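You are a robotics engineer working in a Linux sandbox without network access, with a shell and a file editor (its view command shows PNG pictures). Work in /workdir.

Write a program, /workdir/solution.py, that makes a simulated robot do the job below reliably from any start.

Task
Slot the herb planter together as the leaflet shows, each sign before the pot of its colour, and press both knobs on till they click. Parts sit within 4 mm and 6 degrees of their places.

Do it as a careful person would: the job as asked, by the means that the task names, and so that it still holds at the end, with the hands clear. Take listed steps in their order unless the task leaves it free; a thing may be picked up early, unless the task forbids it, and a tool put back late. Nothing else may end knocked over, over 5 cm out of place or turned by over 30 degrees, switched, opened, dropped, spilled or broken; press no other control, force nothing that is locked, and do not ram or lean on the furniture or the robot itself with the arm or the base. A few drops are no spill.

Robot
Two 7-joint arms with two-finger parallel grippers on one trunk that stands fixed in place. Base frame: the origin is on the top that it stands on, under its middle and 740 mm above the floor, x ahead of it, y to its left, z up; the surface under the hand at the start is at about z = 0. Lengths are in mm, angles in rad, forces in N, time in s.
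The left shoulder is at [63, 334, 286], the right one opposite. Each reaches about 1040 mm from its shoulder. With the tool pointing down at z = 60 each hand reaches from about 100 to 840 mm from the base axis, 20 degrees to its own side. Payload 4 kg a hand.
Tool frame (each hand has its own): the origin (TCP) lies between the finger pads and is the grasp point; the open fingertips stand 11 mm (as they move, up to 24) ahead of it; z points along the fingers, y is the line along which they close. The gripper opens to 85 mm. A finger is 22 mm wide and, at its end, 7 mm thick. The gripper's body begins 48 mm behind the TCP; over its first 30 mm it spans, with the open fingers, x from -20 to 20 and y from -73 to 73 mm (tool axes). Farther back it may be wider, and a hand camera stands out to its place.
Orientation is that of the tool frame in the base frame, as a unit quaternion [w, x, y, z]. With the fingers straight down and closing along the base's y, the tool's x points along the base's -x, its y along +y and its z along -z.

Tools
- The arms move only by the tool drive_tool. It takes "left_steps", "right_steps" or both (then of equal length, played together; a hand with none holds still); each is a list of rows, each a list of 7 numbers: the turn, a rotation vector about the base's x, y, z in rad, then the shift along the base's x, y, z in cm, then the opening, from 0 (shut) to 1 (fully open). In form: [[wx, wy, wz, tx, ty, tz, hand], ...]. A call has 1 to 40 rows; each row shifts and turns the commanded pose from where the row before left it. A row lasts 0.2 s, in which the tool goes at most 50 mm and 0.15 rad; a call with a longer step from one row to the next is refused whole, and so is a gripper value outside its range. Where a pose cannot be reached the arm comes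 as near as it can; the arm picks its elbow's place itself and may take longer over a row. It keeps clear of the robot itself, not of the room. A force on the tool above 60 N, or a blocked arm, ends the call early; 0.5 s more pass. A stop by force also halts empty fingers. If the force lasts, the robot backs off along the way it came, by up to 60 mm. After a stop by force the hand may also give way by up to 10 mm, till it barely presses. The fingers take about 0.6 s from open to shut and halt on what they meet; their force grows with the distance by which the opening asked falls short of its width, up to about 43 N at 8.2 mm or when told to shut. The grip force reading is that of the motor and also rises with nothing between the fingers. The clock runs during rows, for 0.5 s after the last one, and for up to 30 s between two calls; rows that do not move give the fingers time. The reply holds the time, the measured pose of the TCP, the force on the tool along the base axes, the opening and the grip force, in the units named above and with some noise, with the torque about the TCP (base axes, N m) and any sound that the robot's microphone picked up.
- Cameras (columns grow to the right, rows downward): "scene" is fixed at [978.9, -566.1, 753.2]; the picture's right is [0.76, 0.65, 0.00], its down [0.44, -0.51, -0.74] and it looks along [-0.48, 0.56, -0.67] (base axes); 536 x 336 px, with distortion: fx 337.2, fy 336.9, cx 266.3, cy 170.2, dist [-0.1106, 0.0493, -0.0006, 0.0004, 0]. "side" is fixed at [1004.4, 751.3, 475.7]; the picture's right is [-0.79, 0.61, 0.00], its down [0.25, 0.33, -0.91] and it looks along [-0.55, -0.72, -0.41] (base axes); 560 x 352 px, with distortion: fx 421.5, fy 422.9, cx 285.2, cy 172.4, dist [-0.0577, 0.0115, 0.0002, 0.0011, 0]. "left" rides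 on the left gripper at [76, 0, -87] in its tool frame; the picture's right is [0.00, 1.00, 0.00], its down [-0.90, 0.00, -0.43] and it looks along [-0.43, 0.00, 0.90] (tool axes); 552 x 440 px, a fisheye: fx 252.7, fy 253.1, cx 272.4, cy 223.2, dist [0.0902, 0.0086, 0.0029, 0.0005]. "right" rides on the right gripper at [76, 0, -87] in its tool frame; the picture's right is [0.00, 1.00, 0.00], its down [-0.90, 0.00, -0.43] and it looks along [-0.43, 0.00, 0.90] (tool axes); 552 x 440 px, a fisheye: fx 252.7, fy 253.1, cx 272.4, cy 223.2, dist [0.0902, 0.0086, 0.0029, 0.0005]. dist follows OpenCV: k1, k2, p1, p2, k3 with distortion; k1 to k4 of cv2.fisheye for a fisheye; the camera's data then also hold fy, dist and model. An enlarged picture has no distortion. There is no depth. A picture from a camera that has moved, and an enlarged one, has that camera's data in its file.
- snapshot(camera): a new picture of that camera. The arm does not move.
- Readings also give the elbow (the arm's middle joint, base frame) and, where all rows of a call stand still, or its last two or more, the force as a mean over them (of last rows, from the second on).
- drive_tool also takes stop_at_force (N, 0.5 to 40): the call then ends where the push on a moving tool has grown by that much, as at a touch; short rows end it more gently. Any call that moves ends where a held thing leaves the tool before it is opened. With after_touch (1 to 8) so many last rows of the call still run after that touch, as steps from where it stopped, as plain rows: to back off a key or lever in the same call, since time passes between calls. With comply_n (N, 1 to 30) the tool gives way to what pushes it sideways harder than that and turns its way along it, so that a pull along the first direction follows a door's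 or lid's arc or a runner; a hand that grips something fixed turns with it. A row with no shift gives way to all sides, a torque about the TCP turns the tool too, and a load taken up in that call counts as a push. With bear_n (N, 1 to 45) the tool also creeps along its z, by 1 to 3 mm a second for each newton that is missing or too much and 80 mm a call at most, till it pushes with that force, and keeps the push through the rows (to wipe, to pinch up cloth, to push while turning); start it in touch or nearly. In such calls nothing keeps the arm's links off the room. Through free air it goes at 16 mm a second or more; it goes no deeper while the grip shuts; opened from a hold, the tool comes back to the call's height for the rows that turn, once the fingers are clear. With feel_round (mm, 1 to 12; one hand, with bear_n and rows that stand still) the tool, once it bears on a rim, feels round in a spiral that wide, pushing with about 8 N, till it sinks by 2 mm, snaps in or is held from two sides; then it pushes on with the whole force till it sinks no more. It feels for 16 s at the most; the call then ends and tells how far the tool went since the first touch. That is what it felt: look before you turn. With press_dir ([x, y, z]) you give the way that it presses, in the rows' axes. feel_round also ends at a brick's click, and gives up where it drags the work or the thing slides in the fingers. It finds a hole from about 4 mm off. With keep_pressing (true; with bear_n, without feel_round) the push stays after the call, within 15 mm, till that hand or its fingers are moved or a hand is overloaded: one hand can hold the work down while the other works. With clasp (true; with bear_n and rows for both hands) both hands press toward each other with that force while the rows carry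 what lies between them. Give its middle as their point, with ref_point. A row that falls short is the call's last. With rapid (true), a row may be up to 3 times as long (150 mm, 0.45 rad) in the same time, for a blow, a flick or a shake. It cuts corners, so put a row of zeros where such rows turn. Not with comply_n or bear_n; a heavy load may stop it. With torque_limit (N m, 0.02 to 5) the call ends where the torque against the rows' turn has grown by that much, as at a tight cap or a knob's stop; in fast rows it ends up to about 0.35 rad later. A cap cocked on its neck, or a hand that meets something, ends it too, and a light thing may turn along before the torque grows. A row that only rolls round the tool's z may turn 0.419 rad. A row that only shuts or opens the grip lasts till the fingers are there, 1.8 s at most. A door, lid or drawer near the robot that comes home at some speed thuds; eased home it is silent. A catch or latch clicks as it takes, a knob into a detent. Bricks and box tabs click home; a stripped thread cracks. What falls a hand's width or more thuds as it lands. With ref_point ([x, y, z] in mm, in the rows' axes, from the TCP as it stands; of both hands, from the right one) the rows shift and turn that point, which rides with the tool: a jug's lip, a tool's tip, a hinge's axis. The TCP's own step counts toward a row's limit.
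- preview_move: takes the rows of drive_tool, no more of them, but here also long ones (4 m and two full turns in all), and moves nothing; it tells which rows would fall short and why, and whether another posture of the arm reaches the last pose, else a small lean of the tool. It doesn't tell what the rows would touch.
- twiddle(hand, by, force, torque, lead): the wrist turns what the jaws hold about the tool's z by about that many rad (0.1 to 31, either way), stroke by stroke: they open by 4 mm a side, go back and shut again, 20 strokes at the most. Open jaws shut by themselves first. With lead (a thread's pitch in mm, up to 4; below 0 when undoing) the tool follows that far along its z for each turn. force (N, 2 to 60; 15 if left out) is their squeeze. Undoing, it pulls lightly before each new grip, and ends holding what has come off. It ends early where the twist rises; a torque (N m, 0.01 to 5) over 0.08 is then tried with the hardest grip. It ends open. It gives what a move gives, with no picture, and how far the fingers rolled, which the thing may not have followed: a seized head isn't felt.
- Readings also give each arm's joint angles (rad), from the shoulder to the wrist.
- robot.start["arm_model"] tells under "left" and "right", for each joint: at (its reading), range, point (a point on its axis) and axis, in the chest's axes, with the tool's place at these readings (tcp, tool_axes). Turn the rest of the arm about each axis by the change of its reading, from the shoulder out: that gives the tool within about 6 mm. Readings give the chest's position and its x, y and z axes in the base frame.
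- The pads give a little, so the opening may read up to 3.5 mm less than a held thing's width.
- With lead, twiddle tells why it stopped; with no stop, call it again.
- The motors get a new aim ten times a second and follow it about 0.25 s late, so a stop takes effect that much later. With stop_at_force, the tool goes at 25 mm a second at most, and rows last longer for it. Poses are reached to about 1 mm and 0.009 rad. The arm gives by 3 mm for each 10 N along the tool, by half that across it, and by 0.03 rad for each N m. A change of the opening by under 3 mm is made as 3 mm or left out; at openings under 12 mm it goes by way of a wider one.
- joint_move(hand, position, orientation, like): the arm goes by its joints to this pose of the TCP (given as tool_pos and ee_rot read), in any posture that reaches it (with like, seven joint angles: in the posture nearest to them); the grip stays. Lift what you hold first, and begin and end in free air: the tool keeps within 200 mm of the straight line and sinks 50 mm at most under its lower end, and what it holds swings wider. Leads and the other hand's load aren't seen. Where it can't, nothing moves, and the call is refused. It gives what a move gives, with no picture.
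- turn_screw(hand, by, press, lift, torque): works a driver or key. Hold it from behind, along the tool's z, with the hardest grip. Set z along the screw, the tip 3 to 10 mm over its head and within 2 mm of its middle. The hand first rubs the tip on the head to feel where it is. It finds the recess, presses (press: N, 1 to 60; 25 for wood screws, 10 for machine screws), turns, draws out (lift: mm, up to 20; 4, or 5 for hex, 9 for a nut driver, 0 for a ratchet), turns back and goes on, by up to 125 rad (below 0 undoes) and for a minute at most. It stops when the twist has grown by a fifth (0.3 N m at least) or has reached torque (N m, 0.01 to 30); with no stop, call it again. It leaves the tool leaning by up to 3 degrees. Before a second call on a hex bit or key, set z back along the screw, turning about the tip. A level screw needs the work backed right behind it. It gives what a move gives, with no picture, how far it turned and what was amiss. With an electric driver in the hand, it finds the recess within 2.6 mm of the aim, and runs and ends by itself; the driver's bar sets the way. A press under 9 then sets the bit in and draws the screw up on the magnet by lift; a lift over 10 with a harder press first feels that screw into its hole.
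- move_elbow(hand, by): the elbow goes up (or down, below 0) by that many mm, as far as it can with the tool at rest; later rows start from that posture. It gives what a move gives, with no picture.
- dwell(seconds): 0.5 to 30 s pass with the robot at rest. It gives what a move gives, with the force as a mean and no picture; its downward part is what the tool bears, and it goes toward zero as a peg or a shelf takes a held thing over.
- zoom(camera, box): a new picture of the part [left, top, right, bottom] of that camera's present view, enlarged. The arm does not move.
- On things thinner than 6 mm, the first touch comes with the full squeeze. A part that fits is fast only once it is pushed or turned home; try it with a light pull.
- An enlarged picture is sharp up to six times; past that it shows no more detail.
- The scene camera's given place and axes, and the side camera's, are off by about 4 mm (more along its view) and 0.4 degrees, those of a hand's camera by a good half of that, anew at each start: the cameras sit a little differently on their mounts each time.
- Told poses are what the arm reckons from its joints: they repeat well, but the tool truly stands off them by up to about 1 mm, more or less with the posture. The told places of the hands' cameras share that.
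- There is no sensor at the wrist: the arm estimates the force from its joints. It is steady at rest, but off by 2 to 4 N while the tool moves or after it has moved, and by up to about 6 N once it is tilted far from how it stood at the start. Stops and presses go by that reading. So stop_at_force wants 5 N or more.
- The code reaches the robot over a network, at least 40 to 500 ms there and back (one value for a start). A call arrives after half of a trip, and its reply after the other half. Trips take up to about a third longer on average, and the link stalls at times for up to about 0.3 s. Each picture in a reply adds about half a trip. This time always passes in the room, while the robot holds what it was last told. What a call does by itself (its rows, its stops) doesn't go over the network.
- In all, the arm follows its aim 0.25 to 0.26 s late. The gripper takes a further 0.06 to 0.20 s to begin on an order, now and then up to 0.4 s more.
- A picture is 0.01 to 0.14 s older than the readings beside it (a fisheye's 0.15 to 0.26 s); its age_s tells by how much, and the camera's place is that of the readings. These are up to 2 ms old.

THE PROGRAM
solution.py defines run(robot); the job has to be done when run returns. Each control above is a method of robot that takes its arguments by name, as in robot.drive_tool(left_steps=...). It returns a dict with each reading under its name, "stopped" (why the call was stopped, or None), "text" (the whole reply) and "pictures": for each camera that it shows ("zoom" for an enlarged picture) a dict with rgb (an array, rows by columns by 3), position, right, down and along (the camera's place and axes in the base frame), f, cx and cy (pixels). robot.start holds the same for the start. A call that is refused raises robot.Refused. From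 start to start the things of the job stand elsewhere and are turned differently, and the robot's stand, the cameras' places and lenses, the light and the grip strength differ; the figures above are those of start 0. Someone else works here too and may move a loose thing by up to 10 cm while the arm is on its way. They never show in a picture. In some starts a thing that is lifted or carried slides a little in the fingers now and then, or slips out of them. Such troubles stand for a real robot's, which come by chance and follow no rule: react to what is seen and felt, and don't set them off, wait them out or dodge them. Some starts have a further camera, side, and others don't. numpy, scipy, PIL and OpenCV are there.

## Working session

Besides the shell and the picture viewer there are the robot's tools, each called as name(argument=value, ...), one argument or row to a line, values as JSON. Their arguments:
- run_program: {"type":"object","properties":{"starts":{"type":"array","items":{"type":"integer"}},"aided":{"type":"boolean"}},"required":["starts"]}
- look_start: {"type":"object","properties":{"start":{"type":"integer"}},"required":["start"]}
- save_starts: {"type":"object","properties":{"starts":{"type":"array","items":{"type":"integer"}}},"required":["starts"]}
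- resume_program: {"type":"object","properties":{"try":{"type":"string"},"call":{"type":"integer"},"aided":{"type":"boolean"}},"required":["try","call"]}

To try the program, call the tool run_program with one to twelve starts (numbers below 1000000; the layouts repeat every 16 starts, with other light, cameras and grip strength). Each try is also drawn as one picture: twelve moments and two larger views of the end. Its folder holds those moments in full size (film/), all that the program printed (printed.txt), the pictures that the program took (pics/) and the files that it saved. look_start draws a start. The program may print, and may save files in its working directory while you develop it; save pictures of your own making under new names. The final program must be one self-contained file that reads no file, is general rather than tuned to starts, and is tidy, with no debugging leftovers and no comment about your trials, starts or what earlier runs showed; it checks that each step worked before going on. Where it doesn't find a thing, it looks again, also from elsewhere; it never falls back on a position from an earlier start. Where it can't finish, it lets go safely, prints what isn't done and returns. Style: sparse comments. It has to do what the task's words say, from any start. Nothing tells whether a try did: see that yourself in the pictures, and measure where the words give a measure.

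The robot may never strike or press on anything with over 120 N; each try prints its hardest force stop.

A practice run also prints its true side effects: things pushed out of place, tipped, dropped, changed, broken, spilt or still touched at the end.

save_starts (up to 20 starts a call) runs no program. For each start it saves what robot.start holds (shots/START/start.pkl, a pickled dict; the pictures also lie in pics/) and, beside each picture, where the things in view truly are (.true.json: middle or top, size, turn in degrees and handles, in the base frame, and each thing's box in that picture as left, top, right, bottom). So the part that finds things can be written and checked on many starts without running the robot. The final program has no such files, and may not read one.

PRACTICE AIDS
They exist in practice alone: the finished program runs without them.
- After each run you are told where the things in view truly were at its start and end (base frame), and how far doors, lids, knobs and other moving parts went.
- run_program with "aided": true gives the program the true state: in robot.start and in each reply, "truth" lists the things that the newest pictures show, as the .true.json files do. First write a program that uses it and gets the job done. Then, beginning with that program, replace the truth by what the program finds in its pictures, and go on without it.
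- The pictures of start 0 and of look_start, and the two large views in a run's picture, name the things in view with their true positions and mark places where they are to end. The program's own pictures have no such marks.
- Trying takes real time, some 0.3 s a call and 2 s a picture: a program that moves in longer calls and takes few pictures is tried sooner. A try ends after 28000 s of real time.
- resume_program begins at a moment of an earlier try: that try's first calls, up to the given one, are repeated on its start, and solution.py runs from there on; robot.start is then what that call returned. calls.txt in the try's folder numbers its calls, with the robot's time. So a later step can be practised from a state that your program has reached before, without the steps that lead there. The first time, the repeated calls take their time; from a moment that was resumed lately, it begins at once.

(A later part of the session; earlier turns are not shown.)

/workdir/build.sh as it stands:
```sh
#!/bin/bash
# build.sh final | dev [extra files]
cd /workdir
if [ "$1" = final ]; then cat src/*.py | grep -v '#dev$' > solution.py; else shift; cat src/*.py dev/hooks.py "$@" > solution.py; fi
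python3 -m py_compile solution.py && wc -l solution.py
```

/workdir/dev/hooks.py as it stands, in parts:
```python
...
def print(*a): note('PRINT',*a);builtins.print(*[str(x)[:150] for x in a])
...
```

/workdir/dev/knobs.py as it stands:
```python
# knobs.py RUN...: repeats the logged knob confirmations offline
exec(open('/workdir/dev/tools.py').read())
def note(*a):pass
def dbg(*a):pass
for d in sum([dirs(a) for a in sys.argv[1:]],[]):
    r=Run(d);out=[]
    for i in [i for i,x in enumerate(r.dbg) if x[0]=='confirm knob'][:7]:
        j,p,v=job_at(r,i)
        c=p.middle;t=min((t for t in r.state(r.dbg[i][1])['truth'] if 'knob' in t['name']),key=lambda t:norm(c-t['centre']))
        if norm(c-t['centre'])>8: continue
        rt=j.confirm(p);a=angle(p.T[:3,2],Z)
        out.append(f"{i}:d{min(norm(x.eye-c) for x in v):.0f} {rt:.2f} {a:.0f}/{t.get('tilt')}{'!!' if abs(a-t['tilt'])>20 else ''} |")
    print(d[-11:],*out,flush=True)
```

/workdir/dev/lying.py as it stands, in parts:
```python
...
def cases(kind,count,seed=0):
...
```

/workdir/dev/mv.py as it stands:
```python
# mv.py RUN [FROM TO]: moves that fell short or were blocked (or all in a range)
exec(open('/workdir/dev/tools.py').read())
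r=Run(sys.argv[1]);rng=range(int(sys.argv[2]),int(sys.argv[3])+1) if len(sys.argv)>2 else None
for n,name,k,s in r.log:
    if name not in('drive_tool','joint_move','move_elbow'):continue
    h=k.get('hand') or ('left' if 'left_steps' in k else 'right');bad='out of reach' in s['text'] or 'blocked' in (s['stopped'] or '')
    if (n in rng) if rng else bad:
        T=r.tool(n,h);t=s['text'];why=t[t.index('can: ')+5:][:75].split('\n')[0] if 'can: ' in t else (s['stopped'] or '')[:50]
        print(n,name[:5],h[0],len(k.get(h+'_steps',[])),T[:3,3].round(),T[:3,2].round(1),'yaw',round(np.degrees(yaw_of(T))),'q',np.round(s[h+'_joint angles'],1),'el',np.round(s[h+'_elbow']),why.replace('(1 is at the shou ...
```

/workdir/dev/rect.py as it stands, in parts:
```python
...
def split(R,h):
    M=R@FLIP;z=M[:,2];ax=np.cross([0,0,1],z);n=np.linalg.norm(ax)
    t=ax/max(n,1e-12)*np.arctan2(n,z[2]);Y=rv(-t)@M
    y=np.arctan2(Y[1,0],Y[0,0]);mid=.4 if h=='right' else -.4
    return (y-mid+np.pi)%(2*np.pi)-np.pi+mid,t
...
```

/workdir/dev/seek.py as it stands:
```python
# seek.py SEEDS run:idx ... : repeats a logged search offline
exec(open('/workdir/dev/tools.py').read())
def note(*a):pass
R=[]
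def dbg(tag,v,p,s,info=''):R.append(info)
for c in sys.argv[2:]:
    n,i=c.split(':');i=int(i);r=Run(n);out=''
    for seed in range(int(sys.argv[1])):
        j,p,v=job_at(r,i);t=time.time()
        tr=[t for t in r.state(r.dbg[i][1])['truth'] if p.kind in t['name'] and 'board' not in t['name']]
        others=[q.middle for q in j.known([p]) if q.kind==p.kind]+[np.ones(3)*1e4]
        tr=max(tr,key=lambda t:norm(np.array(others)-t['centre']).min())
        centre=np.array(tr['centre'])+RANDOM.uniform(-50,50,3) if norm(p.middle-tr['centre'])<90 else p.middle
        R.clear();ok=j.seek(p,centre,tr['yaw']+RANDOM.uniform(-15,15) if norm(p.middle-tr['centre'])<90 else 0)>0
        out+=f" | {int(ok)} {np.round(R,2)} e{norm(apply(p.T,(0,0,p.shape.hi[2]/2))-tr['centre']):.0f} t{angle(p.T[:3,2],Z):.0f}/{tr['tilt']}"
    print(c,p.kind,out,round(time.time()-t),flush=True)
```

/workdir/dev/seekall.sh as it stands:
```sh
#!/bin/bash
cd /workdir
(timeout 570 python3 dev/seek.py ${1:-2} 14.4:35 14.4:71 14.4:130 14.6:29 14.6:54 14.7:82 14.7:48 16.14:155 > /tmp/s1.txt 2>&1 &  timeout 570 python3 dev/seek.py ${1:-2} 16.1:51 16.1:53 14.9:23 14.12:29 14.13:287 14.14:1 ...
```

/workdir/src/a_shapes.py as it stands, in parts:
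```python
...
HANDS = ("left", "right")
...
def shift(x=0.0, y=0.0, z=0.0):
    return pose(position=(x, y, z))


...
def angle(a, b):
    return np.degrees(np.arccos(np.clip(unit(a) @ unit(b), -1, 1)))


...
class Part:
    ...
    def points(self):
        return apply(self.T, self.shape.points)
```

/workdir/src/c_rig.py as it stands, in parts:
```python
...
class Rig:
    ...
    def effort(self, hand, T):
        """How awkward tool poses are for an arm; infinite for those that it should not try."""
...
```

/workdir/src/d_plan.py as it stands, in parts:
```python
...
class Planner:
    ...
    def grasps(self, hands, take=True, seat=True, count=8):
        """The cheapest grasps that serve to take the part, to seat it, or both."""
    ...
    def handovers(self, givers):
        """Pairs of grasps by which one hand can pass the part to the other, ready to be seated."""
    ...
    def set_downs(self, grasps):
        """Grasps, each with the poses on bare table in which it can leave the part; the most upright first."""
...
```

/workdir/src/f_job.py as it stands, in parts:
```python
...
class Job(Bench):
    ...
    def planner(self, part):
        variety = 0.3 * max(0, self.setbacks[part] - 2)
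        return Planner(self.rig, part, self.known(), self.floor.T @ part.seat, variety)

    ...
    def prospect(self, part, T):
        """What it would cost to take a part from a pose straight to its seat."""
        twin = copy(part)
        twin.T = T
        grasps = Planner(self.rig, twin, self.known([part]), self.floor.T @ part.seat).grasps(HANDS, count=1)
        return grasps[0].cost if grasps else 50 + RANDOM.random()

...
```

```bash
cd /workdir && cat dev/lying.py | head -30; cat > dev/flip.py <<'E'
# flip.py: offline chains of set-downs for knobs and pots
exec(open('/workdir/dev/lying.py').read().split("if __name__")[0])
for kind in sys.argv[1:]:
  for j,p in cases(kind,10):
    out='';t=time.time()
    for k in range(4):
        pl=j.planner(p);out+=' t%d'%angle(p.T[:3,2],Z)
        if pl.grasps(HANDS,count=1):out+='D';break
        gv=pl.grasps(HANDS,seat=False,count=500)
        if next(pl.handovers(gv),0):out+='H';break
        s=next(pl.set_downs(gv),None)
        if s is None:out+='x%d'%len(gv);break
        out+='S%d'%len(s[1]);p.T=min(s[1],key=lambda T:j.prospect(p,T)+j.rig.effort(s[0].hand,T@s[0].tool));p.T=shift(z=-p.points[:,2].min())@p.T
    print(kind,out,round(time.time()-t),flush=True)
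E
(timeout 500 python3 dev/flip.py knob > /tmp/s1.txt 2>&1 & timeout 500 python3 dev/flip.py pot > /tmp/s2.txt 2>&1; wait); cat /tmp/s1.txt /tmp/s2.txt | cut -c1-200
```

```text
# lying.py KINDS COUNT : how often the planner has a way for a fallen part
exec(open('/workdir/dev/tools.py').read())
def cases(kind,count,seed=0):
    rng=np.random.default_rng(seed);runs=[Run(f'13.{n}') for n in (0,1,2,3,5,8,10,11)]
    while count:
        r=runs[rng.integers(8)];i=last(r,'leaflet');j,_,_=job_at(r,i)
        ks=[k for k,p in enumerate(j.order) if p.kind==kind];k=rng.choice(ks);p=j.order[k]
        for q in j.order[:k]:q.T=j.floor.T@q.seat;j.built.append(q)
        home=(j.kits[0][0].T@p.stored)[:3,3] if p.T is None else p.middle;s=rng.random()**2
        c=home*(1-s)+s*(j.floor.T@p.seat)[:3,3]+rng.normal(0,35,3)
        rests=resting_turns(kind);T=turn(Z,rng.uniform(0,360))@rests[min(1,len(rests)-1)]
        T[:3,3]=c-T[:3,:3]@p.shape.middle;T[2,3]+=j.relief([p]).overlap(T[None],p.shape.points,0)[0]-.4;p.T=T
        if p.points[:,2].min()>(21 if kind in('rail','bar','deck') else 7):continue
        count-=1;yield j,p
if __name__=='__main__':
  for kind in sys.argv[1].split(','):
    out='';t=time.time()
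    for j,p in cases(kind,int(sys.argv[2])):
        pl=j.planner(p)
        if pl.grasps(HANDS,count=1):out+='D';continue
        gv=pl.grasps(HANDS,seat=False,count=500)
        out+='.' if not gv else 'H' if next(pl.handovers(gv),0) else 'S' if next(pl.set_downs(gv),0) else 'x'
    print(kind,out,round(time.time()-t))
knob  t89D 1
knob  t89S11 t89D 7
knob  t89S11 t89D 4
knob  t89D 0
knob  t89D 0
knob  t89D 0
knob  t89x0 1
knob  t89D 0
knob  t89D 0
knob  t89D 0
pot  t82D 1
pot  t82D 0
pot  t82D 0
pot  t82D 0
pot  t82D 0
pot  t82D 1
pot  t82D 1
pot  t82D 0
pot  t82D 1
pot  t82D 0
```

```bash
cd /workdir && sed 's/^exec(open(\(.*\)).read().split("if __name__")\[0\])/exec(open(\1).read().split("if __name__")[0].replace("min(1,len","min(2,len"))/' dev/flip.py > /tmp/flip2.py; (timeout 500 python3 /tmp/flip2.py knob > /tmp/s1.txt 2>&1 & timeout 500 python3 /tmp/flip2.py pot > /tmp/s2.txt 2>&1; wait); cat /tmp/s1.txt /tmp/s2.txt | cut -c1-200
```

```text
knob  t180S3 t89D 3
knob  t180S2 t89D 3
knob  t180S1 t89D 3
knob  t180S1 t89D 2
knob  t180S3 t89D 3
knob  t180S3 t89D 3
knob  t180S2 t89S10 t89D 9
knob  t180S2 t89S10 t89D 6
knob  t180S3 t89D 2
knob  t180S4 t89D 3
pot  t180H 5
pot  t180H 4
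pot  t180H 3
pot  t180H 4
pot  t180H 3
pot  t180H 3
pot  t180H 4
pot  t180H 2
pot  t180H 3
pot  t180H 3
```

```bash
cd /workdir && ./build.sh dev && grep -c "TEST DROP" solution.py; ls runs | tail -1
```

```text
1900 solution.py
0
016_start6
```

run_program(
  starts=[20,22,23,25,28,29,30,31,17,19,21,26],
  aided=true,
)

```text
start 20: the program did not end by itself; ended at 519 s after 447 calls; force stops 0; side effects: none; picture: runs/017_start20/film.png
truly, at the start (base frame, mm): planter floor middle [515.0, 5.0, 9.0], turned 114.0 degrees; end panel middle [491.0, 376.0, 81.0], turned 89.0 degrees; side rail middle [504.0, -314.0, 24.0], turned 98.0 degrees; end panel middle [491.0, 424.0, 81.0], turned 89.0 degrees; side rail middle [466.0, -319.0, 24.0], turned 98.0 degrees; planter deck middle [638.0, -295.0, 23.0], turned 98.0 degrees; handle bar middle [547.0, -308.0, 25.0], turned 98.0 degrees; herb pot middle [465.0, 216.0, 37.0], turned 89.0 degrees; basil sign middle [631.0, 210.0, 33.0], turned 89.0 degrees; herb pot middle [466.0, 304.0, 37.0], turned 89.0 degrees; thyme sign middle [618.0, 282.0, 33.0], turned 89.0 degrees; herb pot middle [541.0, 259.0, 37.0], turned 89.0 degrees; sage sign middle [633.0, 354.0, 33.0], turned 89.0 degrees; locking knob middle [682.0, 411.0, 15.0], turned 164.0 degrees; locking knob middle [585.0, 421.0, 15.0], turned 89.0 degrees; rail board middle [579.0, -303.0, 10.0], turned 98.0 degrees
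truly, at the end (base frame, mm): planter floor middle [515.0, 5.0, 9.0], turned 114.0 degrees; end panel middle [560.0, -96.0, 82.0], turned 114.0 degrees; side rail middle [478.0, -11.0, 42.0], turned -66.0 degrees; end panel middle [470.0, 105.0, 82.0], turned 114.0 degrees; side rail middle [553.0, 22.0, 42.0], turned -66.0 degrees; planter deck middle [515.0, 5.0, 63.0], turned 114.0 degrees; handle bar middle [547.0, -308.0, 25.0], turned 98.0 degrees; herb pot middle [537.0, -60.0, 49.0], turned 69.0 degrees; basil sign middle [631.0, 210.0, 33.0], turned 89.0 degrees; herb pot middle [510.0, 2.0, 49.0], turned 73.0 degrees; thyme sign middle [618.0, 282.0, 33.0], turned 89.0 degrees; herb pot middle [478.0, 312.0, 37.0], turned 87.0 degrees; sage sign middle [633.0, 354.0, 33.0], turned 89.0 degrees; locking knob middle [682.0, 411.0, 15.0], turned 164.0 degrees; locking knob middle [585.0, 421.0, 15.0], turned 89.0 degrees; pot board middle [556.0, 313.0, 14.0], turned 89.0 degrees
purple pot: the fingers did not get the purple pot

start 22: the program ran to its end; ended at 805 s after 757 calls; force stops 0; side effects: none; picture: runs/017_start22/film.png
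truly, at the start (base frame, mm): planter floor middle [593.0, 12.0, 9.0], turned 93.0 degrees; end panel middle [489.0, 390.0, 81.0], turned 82.0 degrees; side rail middle [488.0, -285.0, 24.0], turned 91.0 degrees; end panel middle [496.0, 437.0, 81.0], turned 82.0 degrees; side rail middle [450.0, -285.0, 24.0], turned 91.0 degrees; planter deck middle [623.0, -282.0, 23.0], turned 91.0 degrees; handle bar middle [531.0, -284.0, 25.0], turned 91.0 degrees; herb pot middle [442.0, 235.0, 37.0], turned 82.0 degrees; basil sign middle [606.0, 207.0, 33.0], turned 82.0 degrees; herb pot middle [455.0, 322.0, 37.0], turned 82.0 degrees; thyme sign middle [602.0, 280.0, 33.0], turned 82.0 degrees; herb pot middle [524.0, 267.0, 37.0], turned 82.0 degrees; sage sign middle [627.0, 349.0, 33.0], turned 82.0 degrees; locking knob middle [683.0, 299.0, 12.0], turned 126.0 degrees; locking knob middle [572.0, 430.0, 15.0], turned 178.0 degrees; pot board middle [545.0, 319.0, 14.0], turned 82.0 degrees
truly, at the end (base frame, mm): planter floor middle [592.0, 12.0, 9.0], turned 93.0 degrees; end panel middle [598.0, -98.0, 82.0], turned 93.0 degrees; side rail middle [551.0, 10.0, 42.0], turned 93.0 degrees; end panel middle [586.0, 121.0, 82.0], turned 93.0 degrees; side rail middle [633.0, 13.0, 42.0], turned 93.0 degrees; planter deck middle [593.0, 11.0, 63.0], turned 93.0 degrees; handle bar middle [592.0, 12.0, 143.0], turned 93.0 degrees; herb pot middle [591.0, -56.0, 49.0], turned 33.0 degrees; basil sign middle [627.0, -55.0, 63.0], turned 94.0 degrees; herb pot middle [587.0, 12.0, 49.0], turned 49.0 degrees; thyme sign middle [624.0, 13.0, 63.0], turned 93.0 degrees; herb pot middle [583.0, 79.0, 49.0], turned 34.0 degrees; sage sign middle [620.0, 81.0, 63.0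], turned 93.0 degrees; locking knob middle [586.0, 121.0, 156.0], turned 104.0 degrees; locking knob middle [598.0, -98.0, 156.0], turned 172.0 degrees; pot board middle [545.0, 319.0, 14.0], turned 82.0 degrees
The planter is assembled and both knobs have clicked.
real 1345 s cpu 144 s

start 23: the program ran to its end; ended at 707 s after 778 calls; force stops 0; side effects: none; picture: runs/017_start23/film.png
truly, at the start (base frame, mm): planter floor middle [567.0, 10.0, 9.0], turned 103.0 degrees; end panel middle [487.0, 370.0, 81.0], turned 91.0 degrees; side rail middle [475.0, -303.0, 24.0], turned 98.0 degrees; end panel middle [486.0, 418.0, 81.0], turned 91.0 degrees; side rail middle [438.0, -308.0, 24.0], turned 98.0 degrees; planter deck middle [609.0, -285.0, 23.0], turned 98.0 degrees; handle bar middle [518.0, -297.0, 25.0], turned 98.0 degrees; herb pot middle [466.0, 209.0, 37.0], turned 91.0 degrees; basil sign middle [632.0, 209.0, 33.0], turned 91.0 degrees; herb pot middle [465.0, 297.0, 37.0], turned 91.0 degrees; thyme sign middle [617.0, 280.0, 33.0], turned 91.0 degrees; herb pot middle [541.0, 255.0, 37.0], turned 91.0 degrees; sage sign middle [629.0, 352.0, 33.0], turned 91.0 degrees; locking knob middle [657.0, 437.0, 15.0], turned 12.0 degrees; locking knob middle [510.0, 461.0, 9.0], turned 176.0 degrees; planter leaflet middle [198.0, 25.0, 133.0], turned 91.0 degrees
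truly, at the end (base frame, mm): planter floor middle [567.0, 10.0, 9.0], turned 103.0 degrees; end panel middle [593.0, -97.0, 82.0], turned 103.0 degrees; side rail middle [528.0, 0.0, 42.0], turned -77.0 degrees; end panel middle [542.0, 117.0, 82.0], turned 103.0 degrees; side rail middle [607.0, 19.0, 42.0], turned -77.0 degrees; planter deck middle [568.0, 10.0, 63.0], turned 103.0 degrees; handle bar middle [567.0, 10.0, 143.0], turned -77.0 degrees; herb pot middle [577.0, -58.0, 49.0], turned 73.0 degrees; basil sign middle [614.0, -49.0, 63.0], turned 103.0 degrees; herb pot middle [562.0, 9.0, 49.0], turned 59.0 degrees; thyme sign middle [598.0, 17.0, 63.0], turned 104.0 degrees; herb pot middle [546.0, 75.0, 49.0], turned 58.0 degrees; sage sign middle [582.0, 84.0, 63.0], turned 103.0 degrees; locking knob middle [593.0, -97.0, 156.0], turned -72.0 degrees; locking knob middle [542.0, 117.0, 156.0], turned 83.0 degrees; pot board middle [554.0, 309.0, 14.0], turned 91.0 degrees
The planter is assembled and both knobs have clicked.
real 1272 s cpu 145 s

start 25: the program ran to its end; ended at 949 s after 737 calls; force stops 0; side effects: none; picture: runs/017_start25/film.png
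truly, at the start (base frame, mm): planter floor middle [574.0, -7.0, 9.0], turned 72.0 degrees; end panel middle [494.0, 365.0, 81.0], turned 90.0 degrees; side rail middle [481.0, -304.0, 24.0], turned 84.0 degrees; end panel middle [494.0, 413.0, 81.0], turned 90.0 degrees; side rail middle [443.0, -300.0, 24.0], turned 84.0 degrees; planter deck middle [616.0, -318.0, 23.0], turned 84.0 degrees; handle bar middle [524.0, -309.0, 25.0], turned 84.0 degrees; herb pot middle [472.0, 205.0, 37.0], turned 90.0 degrees; basil sign middle [638.0, 202.0, 33.0], turned 90.0 degrees; herb pot middle [471.0, 293.0, 37.0], turned 90.0 degrees; thyme sign middle [623.0, 274.0, 33.0], turned 90.0 degrees; herb pot middle [547.0, 249.0, 37.0], turned 90.0 degrees; sage sign middle [637.0, 346.0, 33.0], turned 90.0 degrees; locking knob middle [601.0, 399.0, 15.0], turned -9.0 degrees; locking knob middle [563.0, 459.0, 9.0], turned -99.0 degrees; planter leaflet middle [249.0, -50.0, 133.0], turned 75.0 degrees
truly, at the end (base frame, mm): planter floor middle [574.0, -8.0, 9.0], turned 72.0 degrees; end panel middle [540.0, -112.0, 82.0], turned 72.0 degrees; side rail middle [536.0, 5.0, 42.0], turned 72.0 degrees; end panel middle [609.0, 97.0, 82.0], turned 72.0 degrees; side rail middle [613.0, -21.0, 42.0], turned 72.0 degrees; planter deck middle [575.0, -8.0, 63.0], turned 72.0 degrees; handle bar middle [575.0, -8.0, 143.0], turned 72.0 degrees; herb pot middle [548.0, -70.0, 49.0], turned 46.0 degrees; basil sign middle [583.0, -82.0, 63.0], turned 72.0 degrees; herb pot middle [569.0, -6.0, 49.0], turned 41.0 degrees; thyme sign middle [604.0, -18.0, 63.0], turned 72.0 degrees; herb pot middle [590.0, 59.0, 49.0], turned 27.0 degrees; sage sign middle [626.0, 47.0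, 63.0], turned 72.0 degrees; locking knob middle [609.0, 97.0, 156.0], turned 3.0 degrees; locking knob middle [540.0, -112.0, 156.0], turned 141.0 degrees; pot board middle [561.0, 303.0, 14.0], turned 90.0 degrees
The planter is assembled and both knobs have clicked.
real 1469 s cpu 142 s

start 28: the program ran to its end; ended at 721 s after 740 calls; force stops 0; side effects: none; picture: runs/017_start28/film.png
truly, at the start (base frame, mm): planter floor middle [413.0, 30.0, 9.0], turned 93.0 degrees; end panel middle [384.0, 383.0, 81.0], turned 86.0 degrees; side rail middle [381.0, -257.0, 24.0], turned 89.0 degrees; end panel middle [387.0, 431.0, 81.0], turned 86.0 degrees; side rail middle [343.0, -256.0, 24.0], turned 89.0 degrees; planter deck middle [516.0, -259.0, 23.0], turned 89.0 degrees; handle bar middle [424.0, -258.0, 25.0], turned 89.0 degrees; herb pot middle [350.0, 225.0, 37.0], turned 86.0 degrees; basil sign middle [515.0, 210.0, 33.0], turned 86.0 degrees; herb pot middle [355.0, 312.0, 37.0], turned 86.0 degrees; thyme sign middle [506.0, 282.0, 33.0], turned 86.0 degrees; herb pot middle [428.0, 263.0, 37.0], turned 86.0 degrees; sage sign middle [525.0, 353.0, 33.0], turned 86.0 degrees; locking knob middle [550.0, 430.0, 15.0], turned 14.0 degrees; locking knob middle [466.0, 376.0, 15.0], turned 162.0 degrees; planter leaflet middle [174.0, -46.0, 133.0], turned 91.0 degrees
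truly, at the end (base frame, mm): planter floor middle [413.0, 30.0, 9.0], turned 93.0 degrees; end panel middle [419.0, -80.0, 82.0], turned 93.0 degrees; side rail middle [372.0, 28.0, 42.0], turned 93.0 degrees; end panel middle [407.0, 140.0, 82.0], turned 93.0 degrees; side rail middle [454.0, 32.0, 42.0], turned 93.0 degrees; planter deck middle [413.0, 30.0, 63.0], turned 93.0 degrees; handle bar middle [413.0, 30.0, 143.0], turned 93.0 degrees; herb pot middle [411.0, -38.0, 49.0], turned 63.0 degrees; basil sign middle [448.0, -36.0, 63.0], turned 93.0 degrees; herb pot middle [407.0, 29.0, 49.0], turned 48.0 degrees; thyme sign middle [444.0, 31.0, 63.0], turned 93.0 degrees; herb pot middle [404.0, 97.0, 49.0], turned 33.0 degrees; sage sign middle [440.0, 99.0, 63.0], turned 93.0 degrees; locking knob middle [407.0, 140.0, 156.0], turned -51.0 degrees; locking knob middle [419.0, -80.0, 156.0], turned 101.0 degrees; pot board middle [446.0, 316.0, 14.0], turned 86.0 degrees
The planter is assembled and both knobs have clicked.
real 1285 s cpu 148 s

start 29: the program ran to its end; ended at 59 s after 34 calls; force stops 0; side effects: none; picture: runs/017_start29/film.png
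truly, at the start (base frame, mm): planter floor middle [565.0, 30.0, 9.0], turned 93.0 degrees; end panel middle [426.0, 388.0, 81.0], turned 89.0 degrees; side rail middle [431.0, -272.0, 24.0], turned 88.0 degrees; end panel middle [427.0, 436.0, 81.0], turned 89.0 degrees; side rail middle [393.0, -271.0, 24.0], turned 88.0 degrees; planter deck middle [567.0, -276.0, 23.0], turned 88.0 degrees; handle bar middle [474.0, -273.0, 25.0], turned 88.0 degrees; herb pot middle [401.0, 228.0, 37.0], turned 89.0 degrees; basil sign middle [567.0, 222.0, 33.0], turned 89.0 degrees; herb pot middle [401.0, 316.0, 37.0], turned 89.0 degrees; thyme sign middle [553.0, 294.0, 33.0], turned 89.0 degrees; herb pot middle [477.0, 271.0, 37.0], turned 89.0 degrees; sage sign middle [568.0, 366.0, 33.0], turned 89.0 degrees; locking knob middle [552.0, 435.0, 15.0], turned -133.0 degrees; locking knob middle [640.0, 458.0, 9.0], turned -26.0 degrees; pot board middle [492.0, 325.0, 14.0], turned 89.0 degrees
truly, at the end (base frame, mm): planter floor middle [565.0, 30.0, 9.0], turned 93.0 degrees; end panel middle [426.0, 388.0, 81.0], turned 89.0 degrees; side rail middle [431.0, -272.0, 24.0], turned 88.0 degrees; end panel middle [427.0, 436.0, 81.0], turned 89.0 degrees; side rail middle [393.0, -271.0, 24.0], turned 88.0 degrees; planter deck middle [567.0, -276.0, 23.0], turned 88.0 degrees; handle bar middle [474.0, -273.0, 25.0], turned 88.0 degrees; herb pot middle [401.0, 228.0, 37.0], turned 89.0 degrees; basil sign middle [567.0, 222.0, 33.0], turned 89.0 degrees; herb pot middle [401.0, 316.0, 37.0], turned 89.0 degrees; thyme sign middle [553.0, 294.0, 33.0], turned 89.0 degrees; herb pot middle [477.0, 271.0, 37.0], turned 89.0 degrees; sage sign middle [568.0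, 366.0, 33.0], turned 89.0 degrees; locking knob middle [552.0, 435.0, 15.0], turned -133.0 degrees; locking knob middle [640.0, 458.0, 9.0], turned -26.0 degrees; pot board middle [492.0, 325.0, 14.0], turned 89.0 degrees
survey: the left hand did not get where it was sent
survey: the left hand did not get where it was sent
survey: the left hand did not get where it was sent
Stopping: the table could not be surveyed
Not done: panel, panel, rail, rail, deck, green pot, orange pot, purple pot, green sign, orange sign, purple sign, bar, knob, knob
real 51 s cpu 1 s

start 30: the program ran to its end; ended at 765 s after 751 calls; force stops 0; side effects: none; picture: runs/017_start30/film.png
truly, at the start (base frame, mm): planter floor middle [495.0, 16.0, 9.0], turned 119.0 degrees; end panel middle [440.0, 379.0, 81.0], turned 91.0 degrees; side rail middle [445.0, -280.0, 24.0], turned 84.0 degrees; end panel middle [440.0, 427.0, 81.0], turned 91.0 degrees; side rail middle [407.0, -277.0, 24.0], turned 84.0 degrees; planter deck middle [579.0, -293.0, 23.0], turned 84.0 degrees; handle bar middle [487.0, -284.0, 25.0], turned 84.0 degrees; herb pot middle [418.0, 219.0, 37.0], turned 91.0 degrees; basil sign middle [584.0, 216.0, 33.0], turned 91.0 degrees; herb pot middle [417.0, 307.0, 37.0], turned 91.0 degrees; thyme sign middle [569.0, 288.0, 33.0], turned 91.0 degrees; herb pot middle [494.0, 263.0, 37.0], turned 91.0 degrees; sage sign middle [583.0, 360.0, 33.0], turned 91.0 degrees; locking knob middle [632.0, 457.0, 12.0], turned -37.0 degrees; locking knob middle [536.0, 393.0, 15.0], turned -138.0 degrees; planter leaflet middle [190.0, 61.0, 133.0], turned 89.0 degrees
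truly, at the end (base frame, mm): planter floor middle [495.0, 16.0, 9.0], turned 119.0 degrees; end panel middle [549.0, -80.0, 82.0], turned 119.0 degrees; side rail middle [459.0, -4.0, 42.0], turned 119.0 degrees; end panel middle [442.0, 112.0, 82.0], turned 119.0 degrees; side rail middle [531.0, 36.0, 42.0], turned 119.0 degrees; planter deck middle [495.0, 16.0, 63.0], turned 119.0 degrees; handle bar middle [495.0, 16.0, 143.0], turned 119.0 degrees; herb pot middle [523.0, -47.0, 49.0], turned 74.0 degrees; basil sign middle [555.0, -29.0, 63.0], turned 119.0 degrees; herb pot middle [490.0, 12.0, 49.0], turned 45.0 degrees; thyme sign middle [523.0, 31.0, 63.0], turned 119.0 degrees; herb pot middle [457.0, 72.0, 49.0], turned 74.0 degrees; sage sign middle [489.0, 90.0, 63.0], turned 119.0 degrees; locking knob middle [442.0, 112.0, 156.0], turned -122.0 degrees; locking knob middle [549.0, -80.0, 156.0], turned -162.0 degrees; pot board middle [507.0, 317.0, 14.0], turned 91.0 degrees
The planter is assembled and both knobs have clicked.
real 1308 s cpu 144 s

start 31: the program ran to its end; ended at 765 s after 750 calls; force stops 0; side effects: none; picture: runs/017_start31/film.png
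truly, at the start (base frame, mm): planter floor middle [492.0, 5.0, 9.0], turned 96.0 degrees; end panel middle [484.0, 377.0, 81.0], turned 92.0 degrees; side rail middle [503.0, -292.0, 24.0], turned 93.0 degrees; end panel middle [482.0, 425.0, 81.0], turned 92.0 degrees; side rail middle [465.0, -294.0, 24.0], turned 93.0 degrees; planter deck middle [638.0, -284.0, 23.0], turned 93.0 degrees; handle bar middle [546.0, -289.0, 25.0], turned 93.0 degrees; herb pot middle [467.0, 216.0, 37.0], turned 92.0 degrees; basil sign middle [633.0, 219.0, 33.0], turned 92.0 degrees; herb pot middle [463.0, 304.0, 37.0], turned 92.0 degrees; thyme sign middle [616.0, 291.0, 33.0], turned 92.0 degrees; herb pot middle [541.0, 263.0, 37.0], turned 92.0 degrees; sage sign middle [627.0, 363.0, 33.0], turned 92.0 degrees; locking knob middle [652.0, 391.0, 15.0], turned -173.0 degrees; locking knob middle [652.0, 452.0, 15.0], turned -129.0 degrees; planter leaflet middle [234.0, 50.0, 133.0], turned 81.0 degrees
truly, at the end (base frame, mm): planter floor middle [492.0, 5.0, 9.0], turned 96.0 degrees; end panel middle [503.0, -104.0, 82.0], turned 96.0 degrees; side rail middle [451.0, 1.0, 42.0], turned 96.0 degrees; end panel middle [481.0, 115.0, 82.0], turned 96.0 degrees; side rail middle [533.0, 9.0, 42.0], turned 96.0 degrees; planter deck middle [492.0, 5.0, 63.0], turned 96.0 degrees; handle bar middle [492.0, 5.0, 143.0], turned 96.0 degrees; herb pot middle [492.0, -64.0, 49.0], turned 51.0 degrees; basil sign middle [530.0, -60.0, 63.0], turned 96.0 degrees; herb pot middle [486.0, 4.0, 49.0], turned 51.0 degrees; thyme sign middle [523.0, 8.0, 63.0], turned 96.0 degrees; herb pot middle [479.0, 71.0, 49.0], turned 50.0 degrees; sage sign middle [516.0, 75.0,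 63.0], turned 96.0 degrees; locking knob middle [481.0, 115.0, 156.0], turned 152.0 degrees; locking knob middle [503.0, -104.0, 156.0], turned 171.0 degrees; pot board middle [552.0, 318.0, 14.0], turned 92.0 degrees
The planter is assembled and both knobs have clicked.
real 1311 s cpu 144 s

start 17: the program ran to its end; ended at 165 s after 123 calls; force stops 0; side effects: none; picture: runs/017_start17/film.png
truly, at the start (base frame, mm): planter floor middle [495.0, 29.0, 9.0], turned 66.0 degrees; end panel middle [431.0, 381.0, 81.0], turned 93.0 degrees; side rail middle [445.0, -282.0, 24.0], turned 95.0 degrees; end panel middle [428.0, 429.0, 81.0], turned 93.0 degrees; side rail middle [407.0, -286.0, 24.0], turned 95.0 degrees; planter deck middle [579.0, -271.0, 23.0], turned 95.0 degrees; handle bar middle [488.0, -279.0, 25.0], turned 95.0 degrees; herb pot middle [415.0, 220.0, 37.0], turned 93.0 degrees; basil sign middle [581.0, 225.0, 33.0], turned 93.0 degrees; herb pot middle [411.0, 308.0, 37.0], turned 93.0 degrees; thyme sign middle [564.0, 296.0, 33.0], turned 93.0 degrees; herb pot middle [489.0, 268.0, 37.0], turned 93.0 degrees; sage sign middle [574.0, 368.0, 33.0], turned 93.0 degrees; locking knob middle [638.0, 394.0, 11.0], turned 116.0 degrees; locking knob middle [562.0, 427.0, 15.0], turned -142.0 degrees; pot board middle [500.0, 322.0, 14.0], turned 93.0 degrees
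truly, at the end (base frame, mm): planter floor middle [495.0, 29.0, 9.0], turned 66.0 degrees; end panel middle [431.0, 381.0, 81.0], turned 93.0 degrees; side rail middle [445.0, -282.0, 24.0], turned 95.0 degrees; end panel middle [428.0, 429.0, 81.0], turned 93.0 degrees; side rail middle [407.0, -286.0, 24.0], turned 95.0 degrees; planter deck middle [579.0, -271.0, 23.0], turned 95.0 degrees; handle bar middle [488.0, -279.0, 25.0], turned 95.0 degrees; herb pot middle [415.0, 220.0, 37.0], turned 93.0 degrees; basil sign middle [581.0, 225.0, 33.0], turned 93.0 degrees; herb pot middle [411.0, 308.0, 37.0], turned 93.0 degrees; thyme sign middle [564.0, 296.0, 33.0], turned 93.0 degrees; herb pot middle [489.0, 268.0, 37.0], turned 93.0 degrees; sage sign middle [574.0, 368.0, 33.0], turned 93.0 degrees; locking knob middle [638.0, 394.0, 11.0], turned 116.0 degrees; locking knob middle [562.0, 427.0, 15.0], turned -142.0 degrees; pot board middle [500.0, 322.0, 14.0], turned 93.0 degrees
survey: the floor is not where it was
survey: the floor is not where it was
survey: the floor is not where it was
Stopping: the table could not be surveyed
Not done: panel, panel, rail, rail, deck, green pot, orange pot, purple pot, green sign, orange sign, purple sign, bar, knob, knob
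real 194 s cpu 11 s

start 19: the program ran to its end; ended at 765 s after 757 calls; force stops 0; side effects: none; picture: runs/017_start19/film.png
truly, at the start (base frame, mm): planter floor middle [525.0, 26.0, 9.0], turned 103.0 degrees; end panel middle [434.0, 377.0, 81.0], turned 90.0 degrees; side rail middle [423.0, -292.0, 24.0], turned 94.0 degrees; end panel middle [434.0, 425.0, 81.0], turned 90.0 degrees; side rail middle [385.0, -294.0, 24.0], turned 94.0 degrees; planter deck middle [558.0, -283.0, 23.0], turned 94.0 degrees; handle bar middle [466.0, -289.0, 25.0], turned 94.0 degrees; herb pot middle [410.0, 217.0, 37.0], turned 90.0 degrees; basil sign middle [576.0, 213.0, 33.0], turned 90.0 degrees; herb pot middle [410.0, 305.0, 37.0], turned 90.0 degrees; thyme sign middle [562.0, 285.0, 33.0], turned 90.0 degrees; herb pot middle [486.0, 261.0, 37.0], turned 90.0 degrees; sage sign middle [576.0, 357.0, 33.0], turned 90.0 degrees; locking knob middle [641.0, 450.0, 9.0], turned -6.0 degrees; locking knob middle [379.0, 460.0, 12.0], turned -90.0 degrees; pot board middle [500.0, 315.0, 14.0], turned 90.0 degrees
truly, at the end (base frame, mm): planter floor middle [525.0, 25.0, 9.0], turned 104.0 degrees; end panel middle [551.0, -82.0, 82.0], turned 103.0 degrees; side rail middle [485.0, 16.0, 42.0], turned 103.0 degrees; end panel middle [499.0, 132.0, 82.0], turned 104.0 degrees; side rail middle [565.0, 35.0, 42.0], turned 103.0 degrees; planter deck middle [525.0, 25.0, 63.0], turned 104.0 degrees; handle bar middle [525.0, 26.0, 143.0], turned 103.0 degrees; herb pot middle [535.0, -43.0, 49.0], turned 60.0 degrees; basil sign middle [571.0, -34.0, 63.0], turned 104.0 degrees; herb pot middle [519.0, 24.0, 49.0], turned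 44.0 degrees; thyme sign middle [555.0, 33.0, 63.0], turned 104.0 degrees; herb pot middle [503.0, 89.0, 49.0], turned 59.0 degrees; sage sign middle [539.0, 99.0, 63.0], turned 104.0 degrees; locking knob middle [551.0, -82.0, 156.0], turned -12.0 degrees; locking knob middle [499.0, 132.0, 156.0], turned 166.0 degrees; pot board middle [500.0, 315.0, 14.0], turned 90.0 degrees
The planter is assembled and both knobs have clicked.
real 1341 s cpu 158 s

start 21: the program ran to its end; ended at 702 s after 728 calls; force stops 0; side effects: none; picture: runs/017_start21/film.png
truly, at the start (base frame, mm): planter floor middle [484.0, 20.0, 9.0], turned 91.0 degrees; end panel middle [434.0, 377.0, 81.0], turned 90.0 degrees; side rail middle [439.0, -272.0, 24.0], turned 93.0 degrees; end panel middle [434.0, 425.0, 81.0], turned 90.0 degrees; side rail middle [401.0, -274.0, 24.0], turned 93.0 degrees; planter deck middle [574.0, -265.0, 23.0], turned 93.0 degrees; handle bar middle [482.0, -270.0, 25.0], turned 93.0 degrees; herb pot middle [410.0, 217.0, 37.0], turned 90.0 degrees; basil sign middle [576.0, 213.0, 33.0], turned 90.0 degrees; herb pot middle [410.0, 305.0, 37.0], turned 90.0 degrees; thyme sign middle [562.0, 285.0, 33.0], turned 90.0 degrees; herb pot middle [486.0, 261.0, 37.0], turned 90.0 degrees; sage sign middle [576.0, 357.0, 33.0], turned 90.0 degrees; locking knob middle [425.0, 460.0, 12.0], turned 39.0 degrees; locking knob middle [641.0, 344.0, 11.0], turned -19.0 degrees; planter leaflet middle [207.0, 29.0, 133.0], turned 76.0 degrees
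truly, at the end (base frame, mm): planter floor middle [484.0, 20.0, 9.0], turned 91.0 degrees; end panel middle [487.0, -90.0, 82.0], turned 92.0 degrees; side rail middle [443.0, 19.0, 42.0], turned 91.0 degrees; end panel middle [481.0, 130.0, 82.0], turned 91.0 degrees; side rail middle [525.0, 21.0, 42.0], turned 91.0 degrees; planter deck middle [484.0, 20.0, 63.0], turned 91.0 degrees; handle bar middle [484.0, 20.0, 143.0], turned 91.0 degrees; herb pot middle [479.0, -49.0, 49.0], turned 47.0 degrees; basil sign middle [516.0, -48.0, 63.0], turned 91.0 degrees; herb pot middle [478.0, 20.0, 49.0], turned 61.0 degrees; thyme sign middle [515.0, 21.0, 63.0], turned 89.0 degrees; herb pot middle [475.0, 87.0, 49.0], turned 48.0 degrees; sage sign middle [513.0, 89.0, 63.0], turned 91.0 degrees; locking knob middle [481.0, 130.0, 156.0], turned -92.0 degrees; locking knob middle [487.0, -90.0, 156.0], turned -27.0 degrees; pot board middle [500.0, 315.0, 14.0], turned 90.0 degrees
The planter is assembled and both knobs have clicked.
real 1273 s cpu 142 s

start 26: the program ran to its end; ended at 864 s after 740 calls; force stops 0; side effects: none; picture: runs/017_start26/film.png
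truly, at the start (base frame, mm): planter floor middle [513.0, 37.0, 9.0], turned 92.0 degrees; end panel middle [434.0, 377.0, 81.0], turned 90.0 degrees; side rail middle [449.0, -261.0, 24.0], turned 88.0 degrees; end panel middle [434.0, 425.0, 81.0], turned 90.0 degrees; side rail middle [411.0, -260.0, 24.0], turned 88.0 degrees; planter deck middle [584.0, -265.0, 23.0], turned 88.0 degrees; handle bar middle [492.0, -263.0, 25.0], turned 88.0 degrees; herb pot middle [410.0, 217.0, 37.0], turned 90.0 degrees; basil sign middle [576.0, 213.0, 33.0], turned 90.0 degrees; herb pot middle [410.0, 305.0, 37.0], turned 90.0 degrees; thyme sign middle [562.0, 285.0, 33.0], turned 90.0 degrees; herb pot middle [486.0, 261.0, 37.0], turned 90.0 degrees; sage sign middle [576.0, 357.0, 33.0], turned 90.0 degrees; locking knob middle [437.0, 461.0, 11.0], turned -8.0 degrees; locking knob middle [608.0, 433.0, 15.0], turned 31.0 degrees; pot board middle [500.0, 315.0, 14.0], turned 90.0 degrees
truly, at the end (base frame, mm): planter floor middle [512.0, 37.0, 9.0], turned 92.0 degrees; end panel middle [517.0, -73.0, 82.0], turned 92.0 degrees; side rail middle [472.0, 35.0, 42.0], turned 92.0 degrees; end panel middle [508.0, 147.0, 82.0], turned 92.0 degrees; side rail middle [554.0, 39.0, 42.0], turned 92.0 degrees; planter deck middle [512.0, 37.0, 63.0], turned 92.0 degrees; handle bar middle [513.0, 37.0, 143.0], turned 92.0 degrees; herb pot middle [510.0, -31.0, 49.0], turned 47.0 degrees; basil sign middle [546.0, -30.0, 63.0], turned 92.0 degrees; herb pot middle [507.0, 37.0, 49.0], turned 47.0 degrees; thyme sign middle [544.0, 38.0, 63.0], turned 92.0 degrees; herb pot middle [504.0, 105.0, 49.0], turned 47.0 degrees; sage sign middle [541.0, 106.0, 63.0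], turned 93.0 degrees; locking knob middle [508.0, 147.0, 156.0], turned -89.0 degrees; locking knob middle [517.0, -73.0, 156.0], turned -34.0 degrees; pot board middle [500.0, 315.0, 14.0], turned 90.0 degrees
The planter is assembled and both knobs have clicked.
real 1399 s cpu 141 s
```

```bash
cd /workdir; ls runs/017_start20 | head -20; cat runs/017_start20/printed.txt | tail -5; tail -22 runs/017_start20/out.txt | cut -c1-170; tail -12 runs/017_start20/calls.txt | cut -c1-200
```

```text
calls.txt
film
film.png
out.txt
pics
printed.txt
solution.py
purple pot: the fingers did not get the purple pot
397 PRINT purple pot: the fingers did not get the purple pot
397 == purple pot 485.9 True
405   [58] review 0.71 err [ 0.13 -0.28  0.05] yaw 0.0 tilt 0.4/0 cpu 67
409   [59] review 0.62 err [-0.   -0.42  0.  ] yaw 0.3 tilt 0.0/0 cpu 67
413   [60] review 0.77 err [-0.13 -0.07 -0.5 ] yaw -0.1 tilt 0.0/0 cpu 68
417     choose deck [0.75]
417   [61] seated deck [ 0.75 -0.36 -0.02  0.15 -0.05  0.01 -0.05] err [ 0.44 -0.48  0.07] yaw -0.1 tilt 0.0/0 cpu 69
421     choose green pot [0.83 0.79 0.79]
421   [62] seated green pot [ 0.83 -1.16  0.34  0.21  0.03  0.11  0.  ] err [ 0.55 -0.89  0.14] yaw 0.0 tilt 0.1/0 cpu 69
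425     choose orange pot [0.81 0.79]
425   [63] seated orange pot [ 0.81 -1.15  0.26  0.24  0.16  0.05 -0.  ] err [ 0.09 -0.7   0.16] yaw 0.0 tilt 0.2/0 cpu 70
429     choose purple pot [ 0.02 -0.02 -0.02]
429     choose purple pot [0.02 0.01 0.   0.   0.   0.  ]
429   [64] confirm purple pot 0.02 err [ 64.45 -52.94   0.27] yaw 0.0 tilt 0.3/0 cpu 72
433     choose green sign [0.9  0.87 0.87]
433   [65] confirm green sign 0.9 err [ 0.26 -0.55  0.02] yaw 0.3 tilt 0.1/0 cpu 72
436     choose orange sign [0.94 0.91 0.91]
436   [66] confirm orange sign 0.94 err [ 0.16 -0.37  0.09] yaw 0.3 tilt 0.1/0 cpu 73
439     choose purple sign [0.77 0.74]
439   [67] confirm purple sign 0.77 err [ 0.03 -0.48  0.13] yaw 0.3 tilt 0.1/0 cpu 73
443     choose bar [0.85]
443   [68] confirm bar 0.85 err [-0.19 -0.22 -0.34] yaw -0.1 tilt 0.5/0 cpu 74
436 513.6 s zoom
437 514.5 s zoom
438 514.9 s zoom
439 515.2 s zoom
440 516.1 s zoom
441 516.5 s zoom
442 516.9 s zoom
443 517.2 s zoom
444 518.2 s zoom
445 518.5 s zoom
446 518.9 s zoom
447 519.2 s zoom
```

```bash
cd /workdir && cat runs/017_start29/out.txt | cut -c1-170 | head -20; python3 dev/mv.py 17.29 0 14 | cut -c1-230; echo; head -30 runs/017_start17/out.txt | cut -c1-170
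```

```text
25     choose floor [ 0.53  0.19 -0.  ]
25   [0] group floor 0.53  cpu 1
27   missed [-5.9  36.69 21.2 ] [ 0.    0.   -0.12] [-0.8  1.8 -1.2]
27 PRINT survey: the left hand did not get where it was sent
28   missed [   0.9    0.3 -144.5] [-0.01 -0.01  0.01] [-0.6 -0.6 -2.5]
28 PRINT survey: the left hand did not get where it was sent
29   missed [   0.     1.8 -125.1] [-0.01  0.01 -0.  ] [ 0.7  0.  -1.1]
29 PRINT survey: the left hand did not get where it was sent
29 PRINT Stopping: the table could not be surveyed
34 PRINT Not done: panel, panel, rail, rail, deck, green pot, orange pot, purple pot, green sign, orange sign, purple sign, bar, knob, knob
34 {'move_elbow': (4, 6), 'drive_tool': (29, 42), 'left': (1, 1)}
1 move_ l 0 [459. 359. 308.] [ 0.  0. -1.] yaw 180 q [ 2.2 -0.4  2.   1.6  0.3  1.4  2.9] el [162. 441. 679.] 
2 drive l 5 [460. 359. 309.] [ 0.  0. -1.] yaw -147 q [ 2.3 -0.3  2.1  1.6  0.3  1.4  2.4] el [160. 425. 684.] 
3 drive l 5 [460. 359. 311.] [-0.  0. -1.] yaw -106 q [ 2.4 -0.3  2.3  1.6  0.2  1.3  1.7] el [157. 403. 689.] 
4 drive l 5 [460. 359. 312.] [ 0. -0. -1.] yaw -65 q [ 2.5 -0.3  2.4  1.6  0.2  1.3  1.1] el [154. 384. 693.] 
5 drive l 5 [459. 359. 313.] [ 0. -0. -1.] yaw -24 q [ 2.5 -0.3  2.5  1.6  0.2  1.3  0.4] el [153. 378. 694.] 
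6 drive l 5 [460. 359. 315.] [ 0. -0. -1.] yaw 16 q [ 2.5 -0.3  2.5  1.6  0.2  1.3 -0.3] el [152. 378. 694.] 
7 drive l 5 [460. 359. 317.] [ 0.  0. -1.] yaw 57 q [ 2.5 -0.3  2.5  1.6  0.2  1.3 -1. ] el [151. 379. 694.] 
8 drive l 5 [460. 359. 318.] [ 0.  0. -1.] yaw 99 q [ 2.5 -0.2  2.5  1.6  0.2  1.3 -1.7] el [152. 374. 694.] 
9 drive l 5 [460. 359. 319.] [-0.  0. -1.] yaw 139 q [ 2.5 -0.3  2.5  1.6  0.2  1.4 -2.5] el [154. 374. 694.] 
10 drive l 7 [459. 359. 321.] [-0.  0. -1.] yaw 180 q [ 2.8 -0.2  2.9  1.6  0.1  1.4 -3.1] el [153. 341. 696.] 
11 drive r 2 [373. -52. 328.] [ 0.  0. -1.] yaw 180 q [ 0.6  0.3 -0.2  1.5  0.   1.4  2.4] el [ 155. -273.  692.] 
12 drive r 5 [ 394. -102.  327.] [-0.  0. -1.] yaw 147 q [ 0.5  0.2 -0.1  1.5  0.   1.4  2. ] el [ 144. -285.  696.] 
13 drive r 4 [ 416. -153.  325.] [-0.  0. -1.] yaw 114 q [ 0.5  0.2  0.   1.6 -0.   1.4  1.6] el [ 141. -293.  697.] 
14 drive r 5 [ 442. -217.  322.] [-0. -0. -1.] yaw 73 q [ 0.4  0.2  0.2  1.6 -0.   1.4  1. ] el [ 145. -297.  697.] 

15     choose floor [0.46 0.27 0.27]
15   [0] group floor 0.46  cpu 1
19     choose floor [0.93 0.9  0.56]
23     choose floor [0.79 0.76 0.4 ]
27     choose floor [0.93 0.53 0.9 ]
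36     choose floor [0.61 0.34]
40     choose floor [0.94 0.91 0.65]
44     choose floor [0.95 0.92 0.54]
48     choose floor [0.51 0.48 0.48]
49     choose floor [0.32 0.28 0.27]
49 PRINT survey: the floor is not where it was
52     choose floor [0.46 0.44 0.21]
52   [1] group floor 0.46  cpu 5
56     choose floor [0.93 0.9  0.56]
60     choose floor [0.79 0.76 0.41]
64     choose floor [0.93 0.53 0.55]
73     choose floor [0.61 0.58 0.34]
77     choose floor [0.94 0.65 0.52]
81     choose floor [0.95 0.55 0.55]
85     choose floor [0.51 0.48]
86     choose floor [0.3  0.26 0.3 ]
86 PRINT survey: the floor is not where it was
89     choose floor [0.47 0.23 0.19]
89   [2] group floor 0.47  cpu 8
93     choose floor [0.93 0.9  0.56]
97     choose floor [0.79 0.76 0.47]
101     choose floor [0.93 0.53 0.55]
110     choose floor [0.94 0.91 0.54]
114     choose floor [0.94 0.91 0.65]
118     choose floor [0.95 0.54 0.54]
```

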